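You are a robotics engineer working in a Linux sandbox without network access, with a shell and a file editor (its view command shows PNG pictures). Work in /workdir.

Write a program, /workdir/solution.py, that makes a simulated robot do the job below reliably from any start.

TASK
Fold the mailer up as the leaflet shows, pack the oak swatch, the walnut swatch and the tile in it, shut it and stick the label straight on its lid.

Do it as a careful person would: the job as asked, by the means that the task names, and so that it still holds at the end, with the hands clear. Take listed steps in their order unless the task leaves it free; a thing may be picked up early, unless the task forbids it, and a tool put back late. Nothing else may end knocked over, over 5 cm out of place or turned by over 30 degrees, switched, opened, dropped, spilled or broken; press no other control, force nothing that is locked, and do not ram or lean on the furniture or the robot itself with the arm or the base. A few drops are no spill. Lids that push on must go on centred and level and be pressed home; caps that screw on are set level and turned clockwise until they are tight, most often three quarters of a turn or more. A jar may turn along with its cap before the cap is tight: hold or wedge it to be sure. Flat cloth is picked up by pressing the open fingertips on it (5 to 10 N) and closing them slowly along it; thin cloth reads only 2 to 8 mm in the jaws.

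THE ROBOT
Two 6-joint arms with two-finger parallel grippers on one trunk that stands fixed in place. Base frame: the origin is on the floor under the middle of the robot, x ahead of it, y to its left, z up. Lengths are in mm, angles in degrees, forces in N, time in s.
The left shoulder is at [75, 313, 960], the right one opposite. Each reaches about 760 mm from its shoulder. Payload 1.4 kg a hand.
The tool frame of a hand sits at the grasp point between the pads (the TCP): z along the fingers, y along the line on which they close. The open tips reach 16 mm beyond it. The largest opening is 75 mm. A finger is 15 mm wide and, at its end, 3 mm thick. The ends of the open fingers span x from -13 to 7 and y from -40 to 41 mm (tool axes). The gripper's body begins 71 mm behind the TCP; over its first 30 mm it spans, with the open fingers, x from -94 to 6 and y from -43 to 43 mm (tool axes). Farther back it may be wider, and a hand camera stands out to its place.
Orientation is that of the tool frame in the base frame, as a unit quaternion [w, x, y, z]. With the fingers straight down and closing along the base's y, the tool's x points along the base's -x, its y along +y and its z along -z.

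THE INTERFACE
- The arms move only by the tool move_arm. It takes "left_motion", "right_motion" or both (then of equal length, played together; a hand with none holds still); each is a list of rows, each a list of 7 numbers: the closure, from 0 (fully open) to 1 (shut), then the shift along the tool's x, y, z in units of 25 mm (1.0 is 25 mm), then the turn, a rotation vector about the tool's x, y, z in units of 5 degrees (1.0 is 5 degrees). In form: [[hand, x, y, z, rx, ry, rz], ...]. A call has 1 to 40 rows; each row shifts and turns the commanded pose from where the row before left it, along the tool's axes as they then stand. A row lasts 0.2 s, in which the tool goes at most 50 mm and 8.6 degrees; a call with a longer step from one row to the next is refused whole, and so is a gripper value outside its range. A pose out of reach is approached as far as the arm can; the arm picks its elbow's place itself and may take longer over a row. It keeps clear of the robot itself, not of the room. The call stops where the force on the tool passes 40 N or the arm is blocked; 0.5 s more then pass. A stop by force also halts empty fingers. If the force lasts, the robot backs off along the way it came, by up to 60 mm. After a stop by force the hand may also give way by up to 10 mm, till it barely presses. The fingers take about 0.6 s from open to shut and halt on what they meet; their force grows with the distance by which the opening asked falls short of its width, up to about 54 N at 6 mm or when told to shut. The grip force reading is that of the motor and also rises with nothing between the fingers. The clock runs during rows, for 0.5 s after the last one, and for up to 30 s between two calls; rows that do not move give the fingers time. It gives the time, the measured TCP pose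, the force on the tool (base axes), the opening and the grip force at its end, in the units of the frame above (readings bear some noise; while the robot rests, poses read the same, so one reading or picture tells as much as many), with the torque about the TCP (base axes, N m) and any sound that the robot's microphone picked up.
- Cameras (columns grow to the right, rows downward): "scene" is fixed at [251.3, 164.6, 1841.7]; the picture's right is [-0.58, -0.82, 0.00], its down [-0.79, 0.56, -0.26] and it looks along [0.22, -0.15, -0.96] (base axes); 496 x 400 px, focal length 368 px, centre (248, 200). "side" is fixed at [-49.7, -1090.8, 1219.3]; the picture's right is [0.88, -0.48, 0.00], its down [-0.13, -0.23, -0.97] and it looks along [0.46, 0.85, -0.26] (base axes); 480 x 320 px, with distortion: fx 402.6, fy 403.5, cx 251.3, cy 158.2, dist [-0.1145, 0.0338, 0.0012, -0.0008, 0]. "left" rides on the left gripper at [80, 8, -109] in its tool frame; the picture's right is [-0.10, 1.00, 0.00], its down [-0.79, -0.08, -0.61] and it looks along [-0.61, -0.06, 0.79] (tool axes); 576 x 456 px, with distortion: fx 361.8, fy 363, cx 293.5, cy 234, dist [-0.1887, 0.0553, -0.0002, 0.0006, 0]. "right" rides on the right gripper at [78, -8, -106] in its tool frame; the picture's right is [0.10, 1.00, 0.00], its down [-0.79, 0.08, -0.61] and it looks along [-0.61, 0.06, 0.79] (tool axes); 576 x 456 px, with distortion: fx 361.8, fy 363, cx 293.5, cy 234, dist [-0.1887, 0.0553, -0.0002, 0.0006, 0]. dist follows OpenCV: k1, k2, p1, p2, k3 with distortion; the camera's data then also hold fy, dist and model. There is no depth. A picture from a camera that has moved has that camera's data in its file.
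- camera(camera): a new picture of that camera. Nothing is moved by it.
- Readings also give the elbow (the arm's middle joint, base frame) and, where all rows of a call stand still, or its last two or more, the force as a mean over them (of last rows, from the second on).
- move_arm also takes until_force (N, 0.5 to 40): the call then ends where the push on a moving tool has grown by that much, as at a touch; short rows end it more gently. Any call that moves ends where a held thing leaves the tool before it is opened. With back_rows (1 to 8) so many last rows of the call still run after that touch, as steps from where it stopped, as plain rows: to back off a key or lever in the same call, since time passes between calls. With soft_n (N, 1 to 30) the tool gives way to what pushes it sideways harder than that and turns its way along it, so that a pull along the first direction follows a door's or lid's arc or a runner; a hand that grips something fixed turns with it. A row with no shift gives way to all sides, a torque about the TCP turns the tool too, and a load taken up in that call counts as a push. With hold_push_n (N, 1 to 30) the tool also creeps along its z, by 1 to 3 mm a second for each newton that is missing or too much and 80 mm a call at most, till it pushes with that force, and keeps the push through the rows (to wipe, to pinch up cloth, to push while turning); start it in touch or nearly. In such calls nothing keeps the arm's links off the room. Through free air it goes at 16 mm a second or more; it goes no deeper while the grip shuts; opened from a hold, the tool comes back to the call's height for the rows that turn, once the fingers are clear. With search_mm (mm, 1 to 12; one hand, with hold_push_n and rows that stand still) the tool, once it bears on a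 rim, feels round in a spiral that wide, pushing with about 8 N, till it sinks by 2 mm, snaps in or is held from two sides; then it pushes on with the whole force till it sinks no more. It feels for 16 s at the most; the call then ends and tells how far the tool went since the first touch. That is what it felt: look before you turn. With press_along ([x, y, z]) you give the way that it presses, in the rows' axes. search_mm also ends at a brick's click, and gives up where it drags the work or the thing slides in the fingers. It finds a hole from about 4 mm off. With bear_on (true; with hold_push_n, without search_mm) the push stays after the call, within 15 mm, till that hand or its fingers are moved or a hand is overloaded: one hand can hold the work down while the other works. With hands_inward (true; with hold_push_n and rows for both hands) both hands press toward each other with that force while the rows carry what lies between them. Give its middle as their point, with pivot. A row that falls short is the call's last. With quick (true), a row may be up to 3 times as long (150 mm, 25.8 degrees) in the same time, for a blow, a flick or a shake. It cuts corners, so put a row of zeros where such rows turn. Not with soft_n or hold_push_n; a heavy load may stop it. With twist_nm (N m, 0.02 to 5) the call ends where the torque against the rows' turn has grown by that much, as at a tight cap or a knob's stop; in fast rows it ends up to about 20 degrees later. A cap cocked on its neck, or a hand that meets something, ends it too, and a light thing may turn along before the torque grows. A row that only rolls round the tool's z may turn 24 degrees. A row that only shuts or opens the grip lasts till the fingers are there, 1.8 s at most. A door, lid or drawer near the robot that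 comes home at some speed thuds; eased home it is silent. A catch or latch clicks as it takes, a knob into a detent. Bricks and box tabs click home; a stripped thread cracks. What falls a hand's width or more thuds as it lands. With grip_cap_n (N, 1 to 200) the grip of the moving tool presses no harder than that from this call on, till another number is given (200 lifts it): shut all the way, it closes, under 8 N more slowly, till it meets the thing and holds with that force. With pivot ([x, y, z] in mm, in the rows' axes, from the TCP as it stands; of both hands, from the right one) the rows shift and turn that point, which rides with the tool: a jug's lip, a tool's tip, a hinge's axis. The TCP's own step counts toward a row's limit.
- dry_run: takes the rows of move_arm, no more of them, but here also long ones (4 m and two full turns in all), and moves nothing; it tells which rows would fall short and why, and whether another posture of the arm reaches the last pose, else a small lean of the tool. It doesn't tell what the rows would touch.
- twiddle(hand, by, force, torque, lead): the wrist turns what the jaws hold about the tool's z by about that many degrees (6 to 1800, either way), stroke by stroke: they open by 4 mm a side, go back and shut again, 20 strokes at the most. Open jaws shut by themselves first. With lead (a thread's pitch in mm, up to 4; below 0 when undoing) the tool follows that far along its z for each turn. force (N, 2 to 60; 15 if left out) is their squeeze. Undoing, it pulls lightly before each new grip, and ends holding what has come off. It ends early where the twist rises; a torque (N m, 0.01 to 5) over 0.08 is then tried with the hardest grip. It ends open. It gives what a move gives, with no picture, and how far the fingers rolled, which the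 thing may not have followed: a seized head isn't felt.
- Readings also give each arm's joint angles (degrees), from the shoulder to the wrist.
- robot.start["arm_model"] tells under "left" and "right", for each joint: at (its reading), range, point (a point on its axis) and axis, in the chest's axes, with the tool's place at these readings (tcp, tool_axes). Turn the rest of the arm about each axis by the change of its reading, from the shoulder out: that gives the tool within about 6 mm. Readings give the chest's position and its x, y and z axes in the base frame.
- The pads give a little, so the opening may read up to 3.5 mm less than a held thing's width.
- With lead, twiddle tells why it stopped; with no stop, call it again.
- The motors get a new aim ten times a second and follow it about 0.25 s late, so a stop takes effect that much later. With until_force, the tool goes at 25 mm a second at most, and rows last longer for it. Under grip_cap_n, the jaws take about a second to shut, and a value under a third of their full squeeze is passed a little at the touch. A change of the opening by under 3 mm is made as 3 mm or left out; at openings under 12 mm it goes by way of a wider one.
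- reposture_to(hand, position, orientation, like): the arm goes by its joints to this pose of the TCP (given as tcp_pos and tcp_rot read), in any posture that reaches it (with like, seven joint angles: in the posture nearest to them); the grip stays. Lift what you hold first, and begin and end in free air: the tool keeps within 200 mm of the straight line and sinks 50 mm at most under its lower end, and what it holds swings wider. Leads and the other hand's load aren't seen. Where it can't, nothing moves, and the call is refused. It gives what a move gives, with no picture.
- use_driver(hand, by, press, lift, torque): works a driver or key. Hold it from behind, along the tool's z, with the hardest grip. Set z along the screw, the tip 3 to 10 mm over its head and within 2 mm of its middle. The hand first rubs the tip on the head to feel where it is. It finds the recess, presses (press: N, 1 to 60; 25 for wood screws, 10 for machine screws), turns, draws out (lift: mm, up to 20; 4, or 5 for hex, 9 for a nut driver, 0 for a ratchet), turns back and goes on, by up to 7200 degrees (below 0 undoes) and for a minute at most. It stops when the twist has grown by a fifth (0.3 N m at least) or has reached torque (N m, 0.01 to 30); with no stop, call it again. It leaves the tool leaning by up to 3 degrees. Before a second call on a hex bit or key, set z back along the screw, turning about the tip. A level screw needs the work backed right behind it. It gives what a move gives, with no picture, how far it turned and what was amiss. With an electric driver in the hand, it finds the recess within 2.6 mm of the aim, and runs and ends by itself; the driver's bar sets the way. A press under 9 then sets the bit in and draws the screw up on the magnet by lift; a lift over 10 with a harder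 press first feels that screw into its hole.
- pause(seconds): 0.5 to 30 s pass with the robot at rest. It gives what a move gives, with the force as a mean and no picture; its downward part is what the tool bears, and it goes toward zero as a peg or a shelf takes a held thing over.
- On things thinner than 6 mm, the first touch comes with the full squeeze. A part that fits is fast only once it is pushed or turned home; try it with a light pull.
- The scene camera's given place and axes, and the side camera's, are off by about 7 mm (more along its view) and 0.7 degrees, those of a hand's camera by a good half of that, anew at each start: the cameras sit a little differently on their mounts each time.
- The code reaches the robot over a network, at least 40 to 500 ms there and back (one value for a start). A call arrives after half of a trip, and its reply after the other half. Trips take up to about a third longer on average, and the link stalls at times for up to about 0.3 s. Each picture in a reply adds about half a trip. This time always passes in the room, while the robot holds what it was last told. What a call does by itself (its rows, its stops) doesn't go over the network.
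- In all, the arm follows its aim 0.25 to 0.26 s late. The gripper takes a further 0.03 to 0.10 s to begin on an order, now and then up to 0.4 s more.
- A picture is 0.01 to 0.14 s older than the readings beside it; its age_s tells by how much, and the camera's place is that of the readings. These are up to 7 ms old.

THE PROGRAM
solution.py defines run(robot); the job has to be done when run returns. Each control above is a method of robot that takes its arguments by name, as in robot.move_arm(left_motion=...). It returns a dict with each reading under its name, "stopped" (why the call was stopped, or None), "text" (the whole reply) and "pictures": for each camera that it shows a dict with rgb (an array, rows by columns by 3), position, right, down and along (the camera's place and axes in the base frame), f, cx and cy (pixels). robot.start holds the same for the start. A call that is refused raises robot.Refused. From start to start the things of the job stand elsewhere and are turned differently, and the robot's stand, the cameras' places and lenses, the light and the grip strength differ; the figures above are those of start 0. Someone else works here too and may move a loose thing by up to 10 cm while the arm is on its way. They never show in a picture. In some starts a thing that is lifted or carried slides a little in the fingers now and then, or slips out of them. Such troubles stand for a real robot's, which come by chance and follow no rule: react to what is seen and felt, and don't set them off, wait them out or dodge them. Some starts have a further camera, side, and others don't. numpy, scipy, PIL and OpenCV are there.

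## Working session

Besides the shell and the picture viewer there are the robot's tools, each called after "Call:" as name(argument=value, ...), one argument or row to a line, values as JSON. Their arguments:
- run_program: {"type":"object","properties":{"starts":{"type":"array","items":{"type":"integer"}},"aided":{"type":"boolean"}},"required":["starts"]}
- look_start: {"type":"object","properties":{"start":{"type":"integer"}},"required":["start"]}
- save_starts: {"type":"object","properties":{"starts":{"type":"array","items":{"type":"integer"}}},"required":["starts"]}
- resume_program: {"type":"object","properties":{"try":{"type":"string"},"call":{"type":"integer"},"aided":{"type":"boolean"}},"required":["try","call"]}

Start 0 reads:
t: 0.0
left_tcp_pos: [237.9, 489.3, 996.9]
left_tcp_rot: [0.001, -0.003, 1.0, 0.009]
left_ft_force: [0.4, 0.6, -0.7]
left_ft_torque: [0.01, 0.0, -0.01]
left_opening: 75.0
left_finger_force: 0.1
left_joint angles: [-40.2, 3.7, 0.0, 96.9, 78.7, 90.7, -39.8]
left_elbow: [88.0, 324.1, 1223.2]
right_tcp_pos: [267.0, -58.8, 954.8]
right_tcp_rot: [0.001, -0.001, 1.0, -0.001]
right_ft_force: [1.1, 0.3, 0.2]
right_ft_torque: [-0.03, 0.0, 0.03]
right_opening: 75.0
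right_finger_force: 0.0
right_joint angles: [44.0, 16.9, 0.0, 90.9, 72.3, 90.2, 43.8]
right_elbow: [130.1, -233.0, 1213.0]
chest position: [0.0, -0.1, 959.9]
chest axes: [[1.0, 0.0, 0.0], [0.0, 1.0, 0.0], [0.0, 0.0, 1.0]]
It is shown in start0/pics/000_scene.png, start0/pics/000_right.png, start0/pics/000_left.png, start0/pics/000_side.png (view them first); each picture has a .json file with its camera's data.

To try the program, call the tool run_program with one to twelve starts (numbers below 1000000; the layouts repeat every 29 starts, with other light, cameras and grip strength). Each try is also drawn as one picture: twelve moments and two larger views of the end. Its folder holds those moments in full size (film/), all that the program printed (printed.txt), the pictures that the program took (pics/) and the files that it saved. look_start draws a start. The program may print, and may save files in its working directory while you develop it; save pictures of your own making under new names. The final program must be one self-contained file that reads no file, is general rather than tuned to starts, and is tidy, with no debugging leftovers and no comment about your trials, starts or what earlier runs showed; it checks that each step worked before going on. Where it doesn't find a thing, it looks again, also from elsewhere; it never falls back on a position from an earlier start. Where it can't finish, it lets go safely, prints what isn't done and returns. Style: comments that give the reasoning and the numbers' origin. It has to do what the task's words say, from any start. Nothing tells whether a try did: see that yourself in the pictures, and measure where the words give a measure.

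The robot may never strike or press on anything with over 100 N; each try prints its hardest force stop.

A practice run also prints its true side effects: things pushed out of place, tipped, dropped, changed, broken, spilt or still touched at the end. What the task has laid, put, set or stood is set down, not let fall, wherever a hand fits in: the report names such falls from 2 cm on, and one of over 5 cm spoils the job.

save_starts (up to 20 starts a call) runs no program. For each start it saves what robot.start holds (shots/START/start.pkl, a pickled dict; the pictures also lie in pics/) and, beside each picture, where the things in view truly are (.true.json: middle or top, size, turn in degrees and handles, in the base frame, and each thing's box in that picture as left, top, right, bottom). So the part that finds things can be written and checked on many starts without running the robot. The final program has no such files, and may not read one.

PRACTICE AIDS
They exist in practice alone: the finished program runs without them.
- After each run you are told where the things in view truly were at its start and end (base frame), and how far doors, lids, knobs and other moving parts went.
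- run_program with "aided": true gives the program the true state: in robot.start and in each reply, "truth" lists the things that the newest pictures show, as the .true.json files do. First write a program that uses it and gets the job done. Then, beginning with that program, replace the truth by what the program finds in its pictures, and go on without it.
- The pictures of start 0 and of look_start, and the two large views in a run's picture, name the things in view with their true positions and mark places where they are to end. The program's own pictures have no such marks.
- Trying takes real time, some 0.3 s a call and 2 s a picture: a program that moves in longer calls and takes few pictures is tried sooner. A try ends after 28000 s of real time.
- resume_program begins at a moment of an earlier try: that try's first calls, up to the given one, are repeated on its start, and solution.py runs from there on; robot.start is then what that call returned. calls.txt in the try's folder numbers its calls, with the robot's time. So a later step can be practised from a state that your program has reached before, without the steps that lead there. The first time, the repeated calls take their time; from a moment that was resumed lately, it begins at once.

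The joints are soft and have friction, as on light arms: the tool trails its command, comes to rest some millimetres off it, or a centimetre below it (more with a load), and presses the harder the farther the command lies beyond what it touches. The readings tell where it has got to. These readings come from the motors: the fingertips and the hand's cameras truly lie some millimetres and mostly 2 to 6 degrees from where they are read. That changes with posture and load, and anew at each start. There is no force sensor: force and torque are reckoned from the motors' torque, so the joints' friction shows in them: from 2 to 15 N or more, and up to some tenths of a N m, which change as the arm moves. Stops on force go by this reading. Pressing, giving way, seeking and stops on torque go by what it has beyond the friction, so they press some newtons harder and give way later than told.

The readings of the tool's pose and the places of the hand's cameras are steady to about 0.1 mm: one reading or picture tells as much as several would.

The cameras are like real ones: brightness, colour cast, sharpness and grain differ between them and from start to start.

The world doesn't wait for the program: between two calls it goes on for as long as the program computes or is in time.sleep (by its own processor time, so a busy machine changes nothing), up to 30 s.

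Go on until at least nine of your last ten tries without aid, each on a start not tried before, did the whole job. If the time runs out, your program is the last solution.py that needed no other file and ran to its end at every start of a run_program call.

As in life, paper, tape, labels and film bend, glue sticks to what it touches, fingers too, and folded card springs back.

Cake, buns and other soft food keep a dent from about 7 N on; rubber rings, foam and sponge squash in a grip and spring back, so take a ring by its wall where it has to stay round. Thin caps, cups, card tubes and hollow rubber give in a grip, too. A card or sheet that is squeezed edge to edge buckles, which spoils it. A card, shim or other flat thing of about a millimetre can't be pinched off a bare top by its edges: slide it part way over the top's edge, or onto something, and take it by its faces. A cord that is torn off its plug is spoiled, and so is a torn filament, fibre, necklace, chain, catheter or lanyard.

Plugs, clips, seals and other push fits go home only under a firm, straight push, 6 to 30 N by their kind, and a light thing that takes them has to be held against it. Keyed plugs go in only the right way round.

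```bash
cd /workdir; ls -laR . | head -60; cat start0/pics/*.json; nproc; free -g; python3 -c "import numpy, scipy, cv2, PIL; print(numpy.__version__, scipy.__version__, cv2.__version__, PIL.__version__)"
```

```text
.:
total 16
drwxr-xr-x  4 agent agent 4096 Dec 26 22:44 .
drwxr-xr-x 22 root  root  4096 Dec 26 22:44 ..
drwxr-xr-x  2 agent agent 4096 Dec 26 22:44 pics
drwxr-xr-x  3 agent agent 4096 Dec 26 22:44 start0

./pics:
total 8
drwxr-xr-x 2 agent agent 4096 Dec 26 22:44 .
drwxr-xr-x 4 agent agent 4096 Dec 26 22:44 ..

./start0:
total 12
drwxr-xr-x 3 agent agent 4096 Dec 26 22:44 .
drwxr-xr-x 4 agent agent 4096 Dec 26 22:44 ..
drwxr-xr-x 2 agent agent 4096 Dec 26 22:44 pics

./start0/pics:
total 1296
drwxr-xr-x 2 agent agent   4096 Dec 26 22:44 .
drwxr-xr-x 3 agent agent   4096 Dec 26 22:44 ..
-rw-r--r-- 1 agent agent    275 Jan  1  1970 000_left.json
-rw-r--r-- 1 agent agent 356757 Jan  1  1970 000_left.png
-rw-r--r-- 1 agent agent    276 Jan  1  1970 000_right.json
-rw-r--r-- 1 agent agent 387718 Jan  1  1970 000_right.png
-rw-r--r-- 1 agent agent    196 Jan  1  1970 000_scene.json
-rw-r--r-- 1 agent agent 290423 Jan  1  1970 000_scene.png
-rw-r--r-- 1 agent agent    277 Jan  1  1970 000_side.json
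-rw-r--r-- 1 agent agent 259139 Jan  1  1970 000_side.png
{"position": [157.9, 495.5, 1105.5], "right": [0.0902, 0.9958, 0.0166], "down": [0.7865, -0.0814, 0.6121], "along": [0.611, -0.0422, -0.7905], "f": 361.8, "cx": 293.5, "cy": 234.0, "fy": 363.0, "dist": [-0.1887, 0.0553, -0.0002, 0.0006, 0], "model": "radial", "age_s": 0.023}{"position": [188.9, -67.5, 1061.0], "right": [-0.1006, 0.9949, -0.0037], "down": [0.7862, 0.0818, 0.6125], "along": [0.6096, 0.0588, -0.7905], "f": 361.8, "cx": 293.5, "cy": 234.0, "fy": 363.0, "dist": [-0.1887, 0.0553, -0.0002, 0.0006, 0], "model": "radial", "age_s": 0.016}{"position": [251.3, 164.6, 1841.7], "right": [-0.5768, -0.8169, 0.0], "down": [-0.7878, 0.5563, -0.2644], "along": [0.216, -0.1525, -0.9644], "f": 368.4, "cx": 248.0, "cy": 200.0, "age_s": 0.126}{"position": [-49.7, -1090.8, 1219.3], "right": [0.8768, -0.4809, 0.0], "down": [-0.1257, -0.2292, -0.9652], "along": [0.4642, 0.8463, -0.2614], "f": 402.6, "cx": 251.3, "cy": 158.2, "fy": 403.5, "dist": [-0.1145, 0.0338, 0.0012, -0.0008, 0], "model": "radial", "age_s": 0.111}2
               total        used        free      shared  buff/cache   available
Mem:               3           0           3           0           0           3
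Swap:              0           0           0
2.3.5 1.16.1 4.12.0 12.3.0
```

View /workdir/start0/pics/000_scene.png

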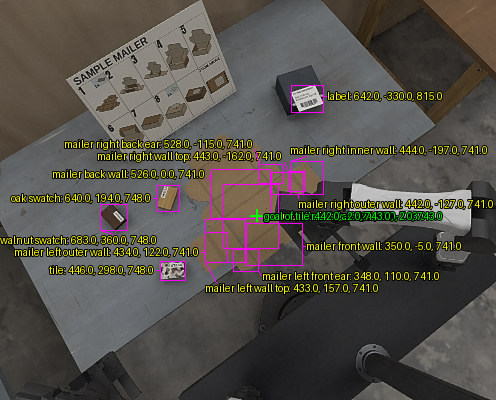

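View /workdir/start0/pics/000_right.png

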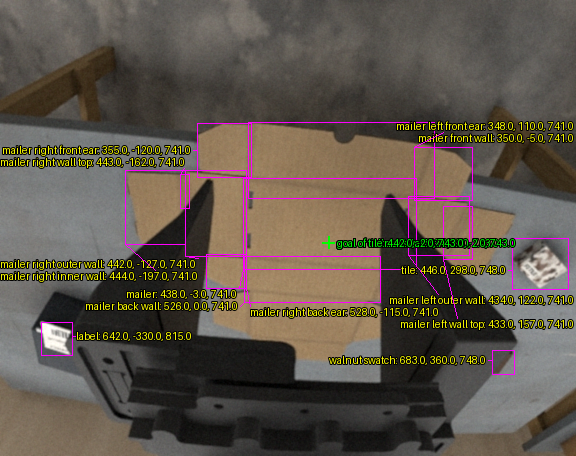

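View /workdir/start0/pics/000_left.png

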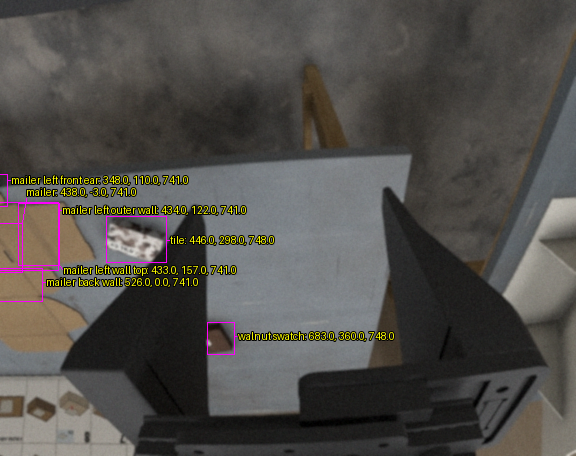

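View /workdir/start0/pics/000_side.png

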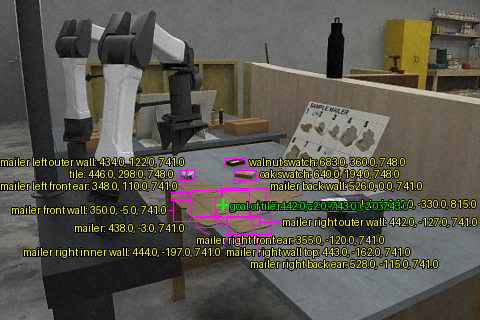

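Call:
save_starts(
  starts=[0,1,2,3,4,5,6,7,8,9,10,11,12,13,14,15,16,17,18,19],
)

```text
shots/0: start.pkl, pics/000_scene.true.json, pics/000_right.true.json, pics/000_left.true.json, pics/000_side.true.json
shots/1: start.pkl, pics/000_scene.true.json, pics/000_right.true.json, pics/000_left.true.json, pics/000_side.true.json
shots/2: start.pkl, pics/000_scene.true.json, pics/000_right.true.json, pics/000_left.true.json, pics/000_side.true.json
shots/3: start.pkl, pics/000_scene.true.json, pics/000_right.true.json, pics/000_left.true.json, pics/000_side.true.json
shots/4: start.pkl, pics/000_scene.true.json, pics/000_right.true.json, pics/000_left.true.json, pics/000_side.true.json
shots/5: start.pkl, pics/000_scene.true.json, pics/000_right.true.json, pics/000_left.true.json, pics/000_side.true.json
shots/6: start.pkl, pics/000_scene.true.json, pics/000_right.true.json, pics/000_left.true.json, pics/000_side.true.json
shots/7: start.pkl, pics/000_scene.true.json, pics/000_right.true.json, pics/000_left.true.json, pics/000_side.true.json
shots/8: start.pkl, pics/000_scene.true.json, pics/000_right.true.json, pics/000_left.true.json, pics/000_side.true.json
shots/9: start.pkl, pics/000_scene.true.json, pics/000_right.true.json, pics/000_left.true.json, pics/000_side.true.json
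shots/10: start.pkl, pics/000_scene.true.json, pics/000_right.true.json, pics/000_left.true.json, pics/000_side.true.json
shots/11: start.pkl, pics/000_scene.true.json, pics/000_right.true.json, pics/000_left.true.json, pics/000_side.true.json
shots/12: start.pkl, pics/000_scene.true.json, pics/000_right.true.json, pics/000_left.true.json, pics/000_side.true.json
shots/13: start.pkl, pics/000_scene.true.json, pics/000_right.true.json, pics/000_left.true.json, pics/000_side.true.json
shots/14: start.pkl, pics/000_scene.true.json, pics/000_right.true.json, pics/000_left.true.json, pics/000_side.true.json
shots/15: start.pkl, pics/000_scene.true.json, pics/000_right.true.json, pics/000_left.true.json, pics/000_side.true.json
shots/16: start.pkl, pics/000_scene.true.json, pics/000_right.true.json, pics/000_left.true.json, pics/000_side.true.json
shots/17: start.pkl, pics/000_scene.true.json, pics/000_right.true.json, pics/000_left.true.json, pics/000_side.true.json
shots/18: start.pkl, pics/000_scene.true.json, pics/000_right.true.json, pics/000_left.true.json, pics/000_side.true.json
shots/19: start.pkl, pics/000_scene.true.json, pics/000_right.true.json, pics/000_left.true.json, pics/000_side.true.json
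```

Call:
save_starts(
  starts=[20,21,22,23,24,25,26,27,28],
)

```text
shots/20: start.pkl, pics/000_scene.true.json, pics/000_right.true.json, pics/000_left.true.json, pics/000_side.true.json
shots/21: start.pkl, pics/000_scene.true.json, pics/000_right.true.json, pics/000_left.true.json, pics/000_side.true.json
shots/22: start.pkl, pics/000_scene.true.json, pics/000_right.true.json, pics/000_left.true.json, pics/000_side.true.json
shots/23: start.pkl, pics/000_scene.true.json, pics/000_right.true.json, pics/000_left.true.json, pics/000_side.true.json
shots/24: start.pkl, pics/000_scene.true.json, pics/000_right.true.json, pics/000_left.true.json, pics/000_side.true.json
shots/25: start.pkl, pics/000_scene.true.json, pics/000_right.true.json, pics/000_left.true.json, pics/000_side.true.json
shots/26: start.pkl, pics/000_scene.true.json, pics/000_right.true.json, pics/000_left.true.json, pics/000_side.true.json
shots/27: start.pkl, pics/000_scene.true.json, pics/000_right.true.json, pics/000_left.true.json, pics/000_side.true.json
shots/28: start.pkl, pics/000_scene.true.json, pics/000_right.true.json, pics/000_left.true.json, pics/000_side.true.json
```

```bash
cd /workdir; ls shots/0 shots/0/pics; python3 -c "
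import json
d=json.load(open('shots/0/pics/000_scene.true.json'))
print(type(d))
for x in (d if isinstance(d,list) else d.items()): print(x)
"; python3 -c "
import pickle
d=pickle.load(open('shots/0/start.pkl','rb'))
for k,v in d.items():
    if k=='pictures':
        for c,p in v.items(): print(c,{a:(b if a!='rgb' else b.shape) for a,b in p.items()})
    else: print(k,v)
"
```

```text
shots/0:
pics
start.pkl

shots/0/pics:
000_left.json
000_left.png
000_left.true.json
000_right.json
000_right.png
000_right.true.json
000_scene.json
000_scene.png
000_scene.true.json
000_side.json
000_side.png
000_side.true.json
<class 'dict'>
('time_s', 0.0)
('things', [{'name': 'mailer', 'centre': [438.0, -3.0, 741.0], 'size': [186.0, 113.0, 3.0], 'yaw': -88.0, 'tilt': 0, 'foot_top_z': [740.0, 743.0], 'box': [223, 184, 278, 248]}, {'name': 'oak swatch', 'centre': [640.0, 194.0, 748.0], 'size': [70.0, 45.0, 16.0], 'yaw': 129.0, 'tilt': 0, 'foot_top_z': [740.0, 756.0], 'box': [157, 185, 179, 211]}, {'name': 'mailer inside', 'top': [442.0, -2.0, 743.0], 'size': [142.0, 86.0], 'yaw': -88.0}, {'name': 'walnut swatch', 'centre': [683.0, 360.0, 748.0], 'size': [70.0, 45.0, 16.0], 'yaw': 10.0, 'tilt': 0, 'foot_top_z': [740.0, 756.0], 'box': [100, 204, 127, 230]}, {'name': 'tile', 'centre': [446.0, 298.0, 748.0], 'size': [70.0, 45.0, 16.0], 'yaw': 61.0, 'tilt': 0, 'foot_top_z': [740.0, 756.0], 'box': [160, 261, 185, 280]}, {'name': 'label', 'centre': [642.0, -330.0, 815.0], 'size': [80.0, 70.0, 0.0], 'yaw': -105.0, 'tilt': 0, 'foot_top_z': [815.0, 816.0], 'box': [291, 85, 323, 112]}, {'name': 'mailer front wall', 'centre': [350.0, -5.0, 741.0], 'moves': 'turns', 'axis': [-0.03, 1.0, 0.0], 'pivot': [381.0, -4.0, 741.0], 'now': -0.0, 'shut_open': [90.0, 0.0], 'box': [246, 223, 302, 265]}, {'name':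 'mailer right front ear', 'centre': [355.0, -120.0, 741.0], 'handles': [[359.0, -139.0, 741.0]], 'moves': 'turns', 'axis': [-1.0, -0.03, 0.0], 'pivot': [352.0, -95.0, 741.0], 'now': -0.0, 'shut_open': [90.0, 0.0]}, {'name': 'mailer left front ear', 'centre': [348.0, 110.0, 741.0], 'handles': [[351.0, 129.0, 741.0]], 'moves': 'turns', 'axis': [1.0, 0.03, 0.0], 'pivot': [346.0, 85.0, 741.0], 'now': -0.0, 'shut_open': [90.0, 0.0], 'box': [233, 249, 258, 271]}, {'name': 'mailer right outer wall', 'centre': [442.0, -127.0, 741.0], 'moves': 'turns', 'axis': [-1.0, -0.03, 0.0], 'pivot': [441.0, -96.0, 741.0], 'now': -0.0, 'shut_open': [90.0, 0.0], 'box': [271, 172, 303, 194]}, {'name': 'mailer right wall top', 'centre': [443.0, -162.0, 741.0], 'moves': 'turns', 'axis': [-1.0, -0.03, 0.0], 'pivot': [443.0, -159.0, 741.0], 'now': 0.0, 'shut_open': [90.0, 0.0], 'box': [288, 171, 305, 191]}, {'name': 'mailer right inner wall', 'centre': [444.0, -197.0, 741.0], 'handles': [[444.0, -220.0, 741.0]], 'moves': 'turns', 'axis': [-1.0, -0.03, 0.0], 'pivot': [443.0, -166.0, 741.0], 'now': 0.0, 'shut_open': [90.0, 0.0], 'box': [290, 161, 323, 194]}, {'name': 'mailer left outer wall', 'centre': [434.0, 122.0, 741.0], 'moves': 'turns', 'axis': [1.0, 0.03, 0.0], 'pivot': [435.0, 91.0, 741.0], 'now': -0.0, 'shut_open': [90.0, 0.0], 'box': [205, 219, 245, 262]}, {'name': 'mailer back wall', 'centre': [526.0, 0.0, 741.0], 'moves': 'turns', 'axis': [0.03, -1.0, 0.0], 'pivot': [494.0, -1.0, 741.0], 'now': -0.0, 'shut_open': [90.0, 0.0], 'box': [211, 169, 270, 218]}, {'name': 'mailer right back ear', 'centre': [528.0, -115.0, 741.0], 'handles': [[525.0, -134.0, 741.0]], 'moves': 'turns', 'axis': [-1.0, -0.03, 0.0], 'pivot': [529.0, -90.0, 741.0], 'now': 0.0, 'shut_open': [90.0, 0.0], 'box': [259, 164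, 282, 183]}, {'name': 'mailer left wall top', 'centre': [433.0, 157.0, 741.0], 'moves': 'turns', 'axis': [1.0, 0.03, 0.0], 'pivot': [433.0, 154.0, 741.0], 'now': 0.0, 'shut_open': [90.0, 0.0], 'box': [205, 232, 227, 262]}])
stopped None
text t: 0.0
left_tcp_pos: [237.9, 489.3, 996.9]
left_tcp_rot: [0.001, -0.003, 1.0, 0.009]
left_ft_force: [0.4, 0.6, -0.7]
left_ft_torque: [0.01, 0.0, -0.01]
left_opening: 75.0
left_finger_force: 0.1
left_joint angles: [-40.2, 3.7, 0.0, 96.9, 78.7, 90.7, -39.8]
left_elbow: [88.0, 324.1, 1223.2]
right_tcp_pos: [267.0, -58.8, 954.8]
right_tcp_rot: [0.001, -0.001, 1.0, -0.001]
right_ft_force: [1.1, 0.3, 0.2]
right_ft_torque: [-0.03, 0.0, 0.03]
right_opening: 75.0
right_finger_force: 0.0
right_joint angles: [44.0, 16.9, 0.0, 90.9, 72.3, 90.2, 43.8]
right_elbow: [130.1, -233.0, 1213.0]
chest position: [0.0, -0.1, 959.9]
chest axes: [[1.0, 0.0, 0.0], [0.0, 1.0, 0.0], [0.0, 0.0, 1.0]]
t 0.0
left_tcp_pos [237.9, 489.3, 996.9]
left_tcp_rot [0.001, -0.003, 1.0, 0.009]
left_ft_force [0.4, 0.6, -0.7]
left_ft_torque [0.01, 0.0, -0.01]
left_opening 75.0
left_finger_force 0.1
left_joint angles [-40.2, 3.7, 0.0, 96.9, 78.7, 90.7, -39.8]
left_elbow [88.0, 324.1, 1223.2]
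right_tcp_pos [267.0, -58.8, 954.8]
right_tcp_rot [0.001, -0.001, 1.0, -0.001]
right_ft_force [1.1, 0.3, 0.2]
right_ft_torque [-0.03, 0.0, 0.03]
right_opening 75.0
right_finger_force 0.0
right_joint angles [44.0, 16.9, 0.0, 90.9, 72.3, 90.2, 43.8]
right_elbow [130.1, -233.0, 1213.0]
chest position [0.0, -0.1, 959.9]
chest axes [[1.0, 0.0, 0.0], [0.0, 1.0, 0.0], [0.0, 0.0, 1.0]]
scene {'position': array([ 251.3,  164.6, 1841.7]), 'right': array([-0.5768, -0.8169,  0.    ]), 'down': array([-0.7878,  0.5563, -0.2644]), 'along': array([ 0.216 , -0.1525, -0.9644]), 'f': 368.4, 'cx': 248.0, 'cy': 200.0, 'age_s': 0.126, 'rgb': (400, 496, 3)}
right {'position': array([ 188.9,  -67.5, 1061. ]), 'right': array([-0.1006,  0.9949, -0.0037]), 'down': array([0.7862, 0.0818, 0.6125]), 'along': array([ 0.6096,  0.0588, -0.7905]), 'f': 361.8, 'cx': 293.5, 'cy': 234.0, 'fy': 363.0, 'dist': array([-0.1887,  0.0553, -0.0002,  0.0006,  0.    ]), 'model': 'radial', 'age_s': 0.016, 'rgb': (456, 576, 3)}
left {'position': array([ 157.9,  495.5, 1105.5]), 'right': array([0.0902, 0.9958, 0.0166]), 'down': array([ 0.7865, -0.0814,  0.6121]), 'along': array([ 0.611 , -0.0422, -0.7905]), 'f': 361.8, 'cx': 293.5, 'cy': 234.0, 'fy': 363.0, 'dist': array([-0.1887,  0.0553, -0.0002,  0.0006,  0.    ]), 'model': 'radial', 'age_s': 0.023, 'rgb': (456, 576, 3)}
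side {'position': array([  -49.7, -1090.8,  1219.3]), 'right': array([ 0.8768, -0.4809,  0.    ]), 'down': array([-0.1257, -0.2292, -0.9652]), 'along': array([ 0.4642,  0.8463, -0.2614]), 'f': 402.6, 'cx': 251.3, 'cy': 158.2, 'fy': 403.5, 'dist': array([-0.1145,  0.0338,  0.0012, -0.0008,  0.    ]), 'model': 'radial', 'age_s': 0.111, 'rgb': (320, 480, 3)}
arm_model {'left': {'at': [-40.16, 3.66, 0.0, 96.95, 78.66, 90.68, -39.78], 'range': [[-148.0, 173.0], [-88.0, 118.0], [0.0, 0.0], [2.0, 175.0], [-88.0, 88.0], [2.0, 178.0], [-118.0, 118.0]], 'point': [[60.0, 300.0, -40.9], [75.3, 312.9, 0.0], [75.3, 312.9, 0.0], [88.2, 323.7, 263.5], [280.6, 486.2, 277.4], [311.5, 512.3, 203.9], [281.4, 487.4, 168.1]], 'axis': [[0.0, 0.0, -1.0], [-0.645, 0.7642, 0.0], [0.0, 0.0, 0.0], [-0.645, 0.7642, 0.0], [-0.645, 0.7642, 0.0], [0.7641, 0.6449, 0.0129], [-0.0023, -0.0173, 0.9998]], 'slides': [False, False, False, False, False, False, False], 'tcp': [237.7, 489.4, 37.0], 'tool_axes': [[-1.0, -0.0067, -0.0024], [-0.0068, 0.9998, 0.0173], [0.0023, 0.0173, -0.9998]]}, 'right': {'at': [43.96, 16.86, 0.0, 90.9, 72.27, 90.16, 43.81], 'range': [[-148.0, 173.0], [-88.0, 118.0], [0.0, 0.0], [2.0, 175.0], [-88.0, 88.0], [2.0, 178.0], [-118.0, 118.0]], 'point': [[60.0, -300.0, -40.9], [74.4, -286.1, 0.0], [74.4, -286.1, 0.0], [129.5, -232.9, 252.6], [310.6, -58.3, 235.0], [339.1, -30.9, 161.0], [310.7, -58.4, 125.7]], 'axis': [[0.0, 0.0, 1.0], [-0.6941, 0.7199, 0.0], [0.0, 0.0, 0.0], [-0.6941, 0.7199, 0.0], [-0.6941, 0.7199, 0.0], [-0.7199, -0.6941, 0.0007], [0.0015, -0.0025, -1.0]], 'slides': [False, False, False, False, False, False, False], 'tcp': [266.9, -58.9, -5.3], 'tool_axes': [[-1.0, -0.0025, -0.0015], [-0.0025, 1.0, -0.0025], [0.0015, -0.0025, -1.0]]}}
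```

```bash
cd /workdir; mkdir -p v; python3 -c "
import json
for c in ['right','left','side']:
  d=json.load(open('shots/0/pics/000_%s.true.json'%c))
  print(c)
  for x in d['things']: print(x['name'], end='; ')
  print()
import glob
allt={}
for s in range(29):
  for c in ['scene','right','left','side']:
    d=json.load(open('shots/%d/pics/000_%s.true.json'%(s,c)))
    for x in d['things']: allt.setdefault(x['name'],(s,x))
for k,v in allt.items(): print(v)
"
python3 -c "
from PIL import Image
im=Image.open('shots/0/pics/000_scene.png'); im.resize((496*3,1200),Image.LANCZOS).save('v/a.png')
im=Image.open('shots/0/pics/000_right.png'); im.resize((576*2,456*2),Image.LANCZOS).save('v/b.png')
"
```

```text
right
mailer; oak swatch; mailer inside; walnut swatch; tile; label; mailer front wall; mailer right front ear; mailer left front ear; mailer right outer wall; mailer right wall top; mailer right inner wall; mailer left outer wall; mailer back wall; mailer right back ear; mailer left wall top; 
left
mailer; oak swatch; mailer inside; walnut swatch; tile; label; mailer front wall; mailer right front ear; mailer left front ear; mailer right outer wall; mailer right wall top; mailer right inner wall; mailer left outer wall; mailer back wall; mailer right back ear; mailer left wall top; 
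side
mailer; oak swatch; mailer inside; walnut swatch; tile; label; mailer front wall; mailer right front ear; mailer left front ear; mailer right outer wall; mailer right wall top; mailer right inner wall; mailer left outer wall; mailer back wall; mailer right back ear; mailer left wall top; 
(0, {'name': 'mailer', 'centre': [438.0, -3.0, 741.0], 'size': [186.0, 113.0, 3.0], 'yaw': -88.0, 'tilt': 0, 'foot_top_z': [740.0, 743.0], 'box': [223, 184, 278, 248]})
(0, {'name': 'oak swatch', 'centre': [640.0, 194.0, 748.0], 'size': [70.0, 45.0, 16.0], 'yaw': 129.0, 'tilt': 0, 'foot_top_z': [740.0, 756.0], 'box': [157, 185, 179, 211]})
(0, {'name': 'mailer inside', 'top': [442.0, -2.0, 743.0], 'size': [142.0, 86.0], 'yaw': -88.0})
(0, {'name': 'walnut swatch', 'centre': [683.0, 360.0, 748.0], 'size': [70.0, 45.0, 16.0], 'yaw': 10.0, 'tilt': 0, 'foot_top_z': [740.0, 756.0], 'box': [100, 204, 127, 230]})
(0, {'name': 'tile', 'centre': [446.0, 298.0, 748.0], 'size': [70.0, 45.0, 16.0], 'yaw': 61.0, 'tilt': 0, 'foot_top_z': [740.0, 756.0], 'box': [160, 261, 185, 280]})
(0, {'name': 'label', 'centre': [642.0, -330.0, 815.0], 'size': [80.0, 70.0, 0.0], 'yaw': -105.0, 'tilt': 0, 'foot_top_z': [815.0, 816.0], 'box': [291, 85, 323, 112]})
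(0, {'name': 'mailer front wall', 'centre': [350.0, -5.0, 741.0], 'moves': 'turns', 'axis': [-0.03, 1.0, 0.0], 'pivot': [381.0, -4.0, 741.0], 'now': -0.0, 'shut_open': [90.0, 0.0], 'box': [246, 223, 302, 265]})
(0, {'name': 'mailer right front ear', 'centre': [355.0, -120.0, 741.0], 'handles': [[359.0, -139.0, 741.0]], 'moves': 'turns', 'axis': [-1.0, -0.03, 0.0], 'pivot': [352.0, -95.0, 741.0], 'now': -0.0, 'shut_open': [90.0, 0.0]})
(0, {'name': 'mailer left front ear', 'centre': [348.0, 110.0, 741.0], 'handles': [[351.0, 129.0, 741.0]], 'moves': 'turns', 'axis': [1.0, 0.03, 0.0], 'pivot': [346.0, 85.0, 741.0], 'now': -0.0, 'shut_open': [90.0, 0.0], 'box': [233, 249, 258, 271]})
(0, {'name': 'mailer right outer wall', 'centre': [442.0, -127.0, 741.0], 'moves': 'turns', 'axis': [-1.0, -0.03, 0.0], 'pivot': [441.0, -96.0, 741.0], 'now': -0.0, 'shut_open': [90.0, 0.0], 'box': [271, 172, 303, 194]})
(0, {'name': 'mailer right wall top', 'centre': [443.0, -162.0, 741.0], 'moves': 'turns', 'axis': [-1.0, -0.03, 0.0], 'pivot': [443.0, -159.0, 741.0], 'now': 0.0, 'shut_open': [90.0, 0.0], 'box': [288, 171, 305, 191]})
(0, {'name': 'mailer right inner wall', 'centre': [444.0, -197.0, 741.0], 'handles': [[444.0, -220.0, 741.0]], 'moves': 'turns', 'axis': [-1.0, -0.03, 0.0], 'pivot': [443.0, -166.0, 741.0], 'now': 0.0, 'shut_open': [90.0, 0.0], 'box': [290, 161, 323, 194]})
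(0, {'name': 'mailer left outer wall', 'centre': [434.0, 122.0, 741.0], 'moves': 'turns', 'axis': [1.0, 0.03, 0.0], 'pivot': [435.0, 91.0, 741.0], 'now': -0.0, 'shut_open': [90.0, 0.0], 'box': [205, 219, 245, 262]})
(0, {'name': 'mailer back wall', 'centre': [526.0, 0.0, 741.0], 'moves': 'turns', 'axis': [0.03, -1.0, 0.0], 'pivot': [494.0, -1.0, 741.0], 'now': -0.0, 'shut_open': [90.0, 0.0], 'box': [211, 169, 270, 218]})
(0, {'name': 'mailer right back ear', 'centre': [528.0, -115.0, 741.0], 'handles': [[525.0, -134.0, 741.0]], 'moves': 'turns', 'axis': [-1.0, -0.03, 0.0], 'pivot': [529.0, -90.0, 741.0], 'now': 0.0, 'shut_open': [90.0, 0.0], 'box': [259, 164, 282, 183]})
(0, {'name': 'mailer left wall top', 'centre': [433.0, 157.0, 741.0], 'moves': 'turns', 'axis': [1.0, 0.03, 0.0], 'pivot': [433.0, 154.0, 741.0], 'now': 0.0, 'shut_open': [90.0, 0.0], 'box': [205, 232, 227, 262]})
(1, {'name': 'mailer left inner wall', 'centre': [350.0, 80.0, 741.0], 'handles': [[341.0, 102.0, 741.0]], 'moves': 'turns', 'axis': [0.92, 0.38, 0.0], 'pivot': [361.0, 52.0, 741.0], 'now': 0.0, 'shut_open': [90.0, 0.0], 'box': [263, 214, 296, 251]})
(1, {'name': 'mailer left back ear', 'centre': [460.0, 40.0, 741.0], 'handles': [[449.0, 57.0, 741.0]], 'moves': 'turns', 'axis': [0.92, 0.38, 0.0], 'pivot': [471.0, 18.0, 741.0], 'now': 0.0, 'shut_open': [90.0, 0.0], 'box': [233, 231, 255, 251]})
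(1, {'name': 'mailer left lid wing', 'centre': [545.0, 65.0, 741.0], 'handles': [[547.0, 90.0, 741.0]], 'moves': 'turns', 'axis': [0.92, 0.38, 0.0], 'pivot': [552.0, 43.0, 741.0], 'now': 0.0, 'shut_open': [90.0, 0.0], 'box': [212, 246, 236, 276]})
(2, {'name': 'label feeder', 'centre': [348.0, -301.0, 777.0], 'size': [120.0, 118.0, 75.0], 'yaw': -69.0, 'tilt': 0, 'foot_top_z': [740.0, 815.0], 'box': [336, 286, 395, 342]})
(2, {'name': 'mailer lid', 'centre': [533.0, 121.0, 741.0], 'moves': 'turns', 'axis': [0.74, -0.68, 0.0], 'pivot': [496.0, 80.0, 741.0], 'now': -0.0, 'shut_open': [90.0, 0.0], 'box': [197, 149, 271, 209]})
(2, {'name': 'mailer tuck flap', 'centre': [589.0, 182.0, 741.0], 'handles': [[602.0, 197.0, 741.0]], 'moves': 'turns', 'axis': [0.74, -0.68, 0.0], 'pivot': [570.0, 161.0, 741.0], 'now': -0.0, 'shut_open': [90.0, 0.0], 'box': [193, 133, 253, 171]})
(8, {'name': 'mailer right lid wing', 'centre': [221.0, 9.0, 741.0], 'handles': [[204.0, 28.0, 741.0]], 'moves': 'turns', 'axis': [0.96, 0.28, 0.0], 'pivot': [229.0, -13.0, 741.0], 'now': 0.0, 'shut_open': [90.0, 0.0], 'box': [299, 229, 329, 260]})
```

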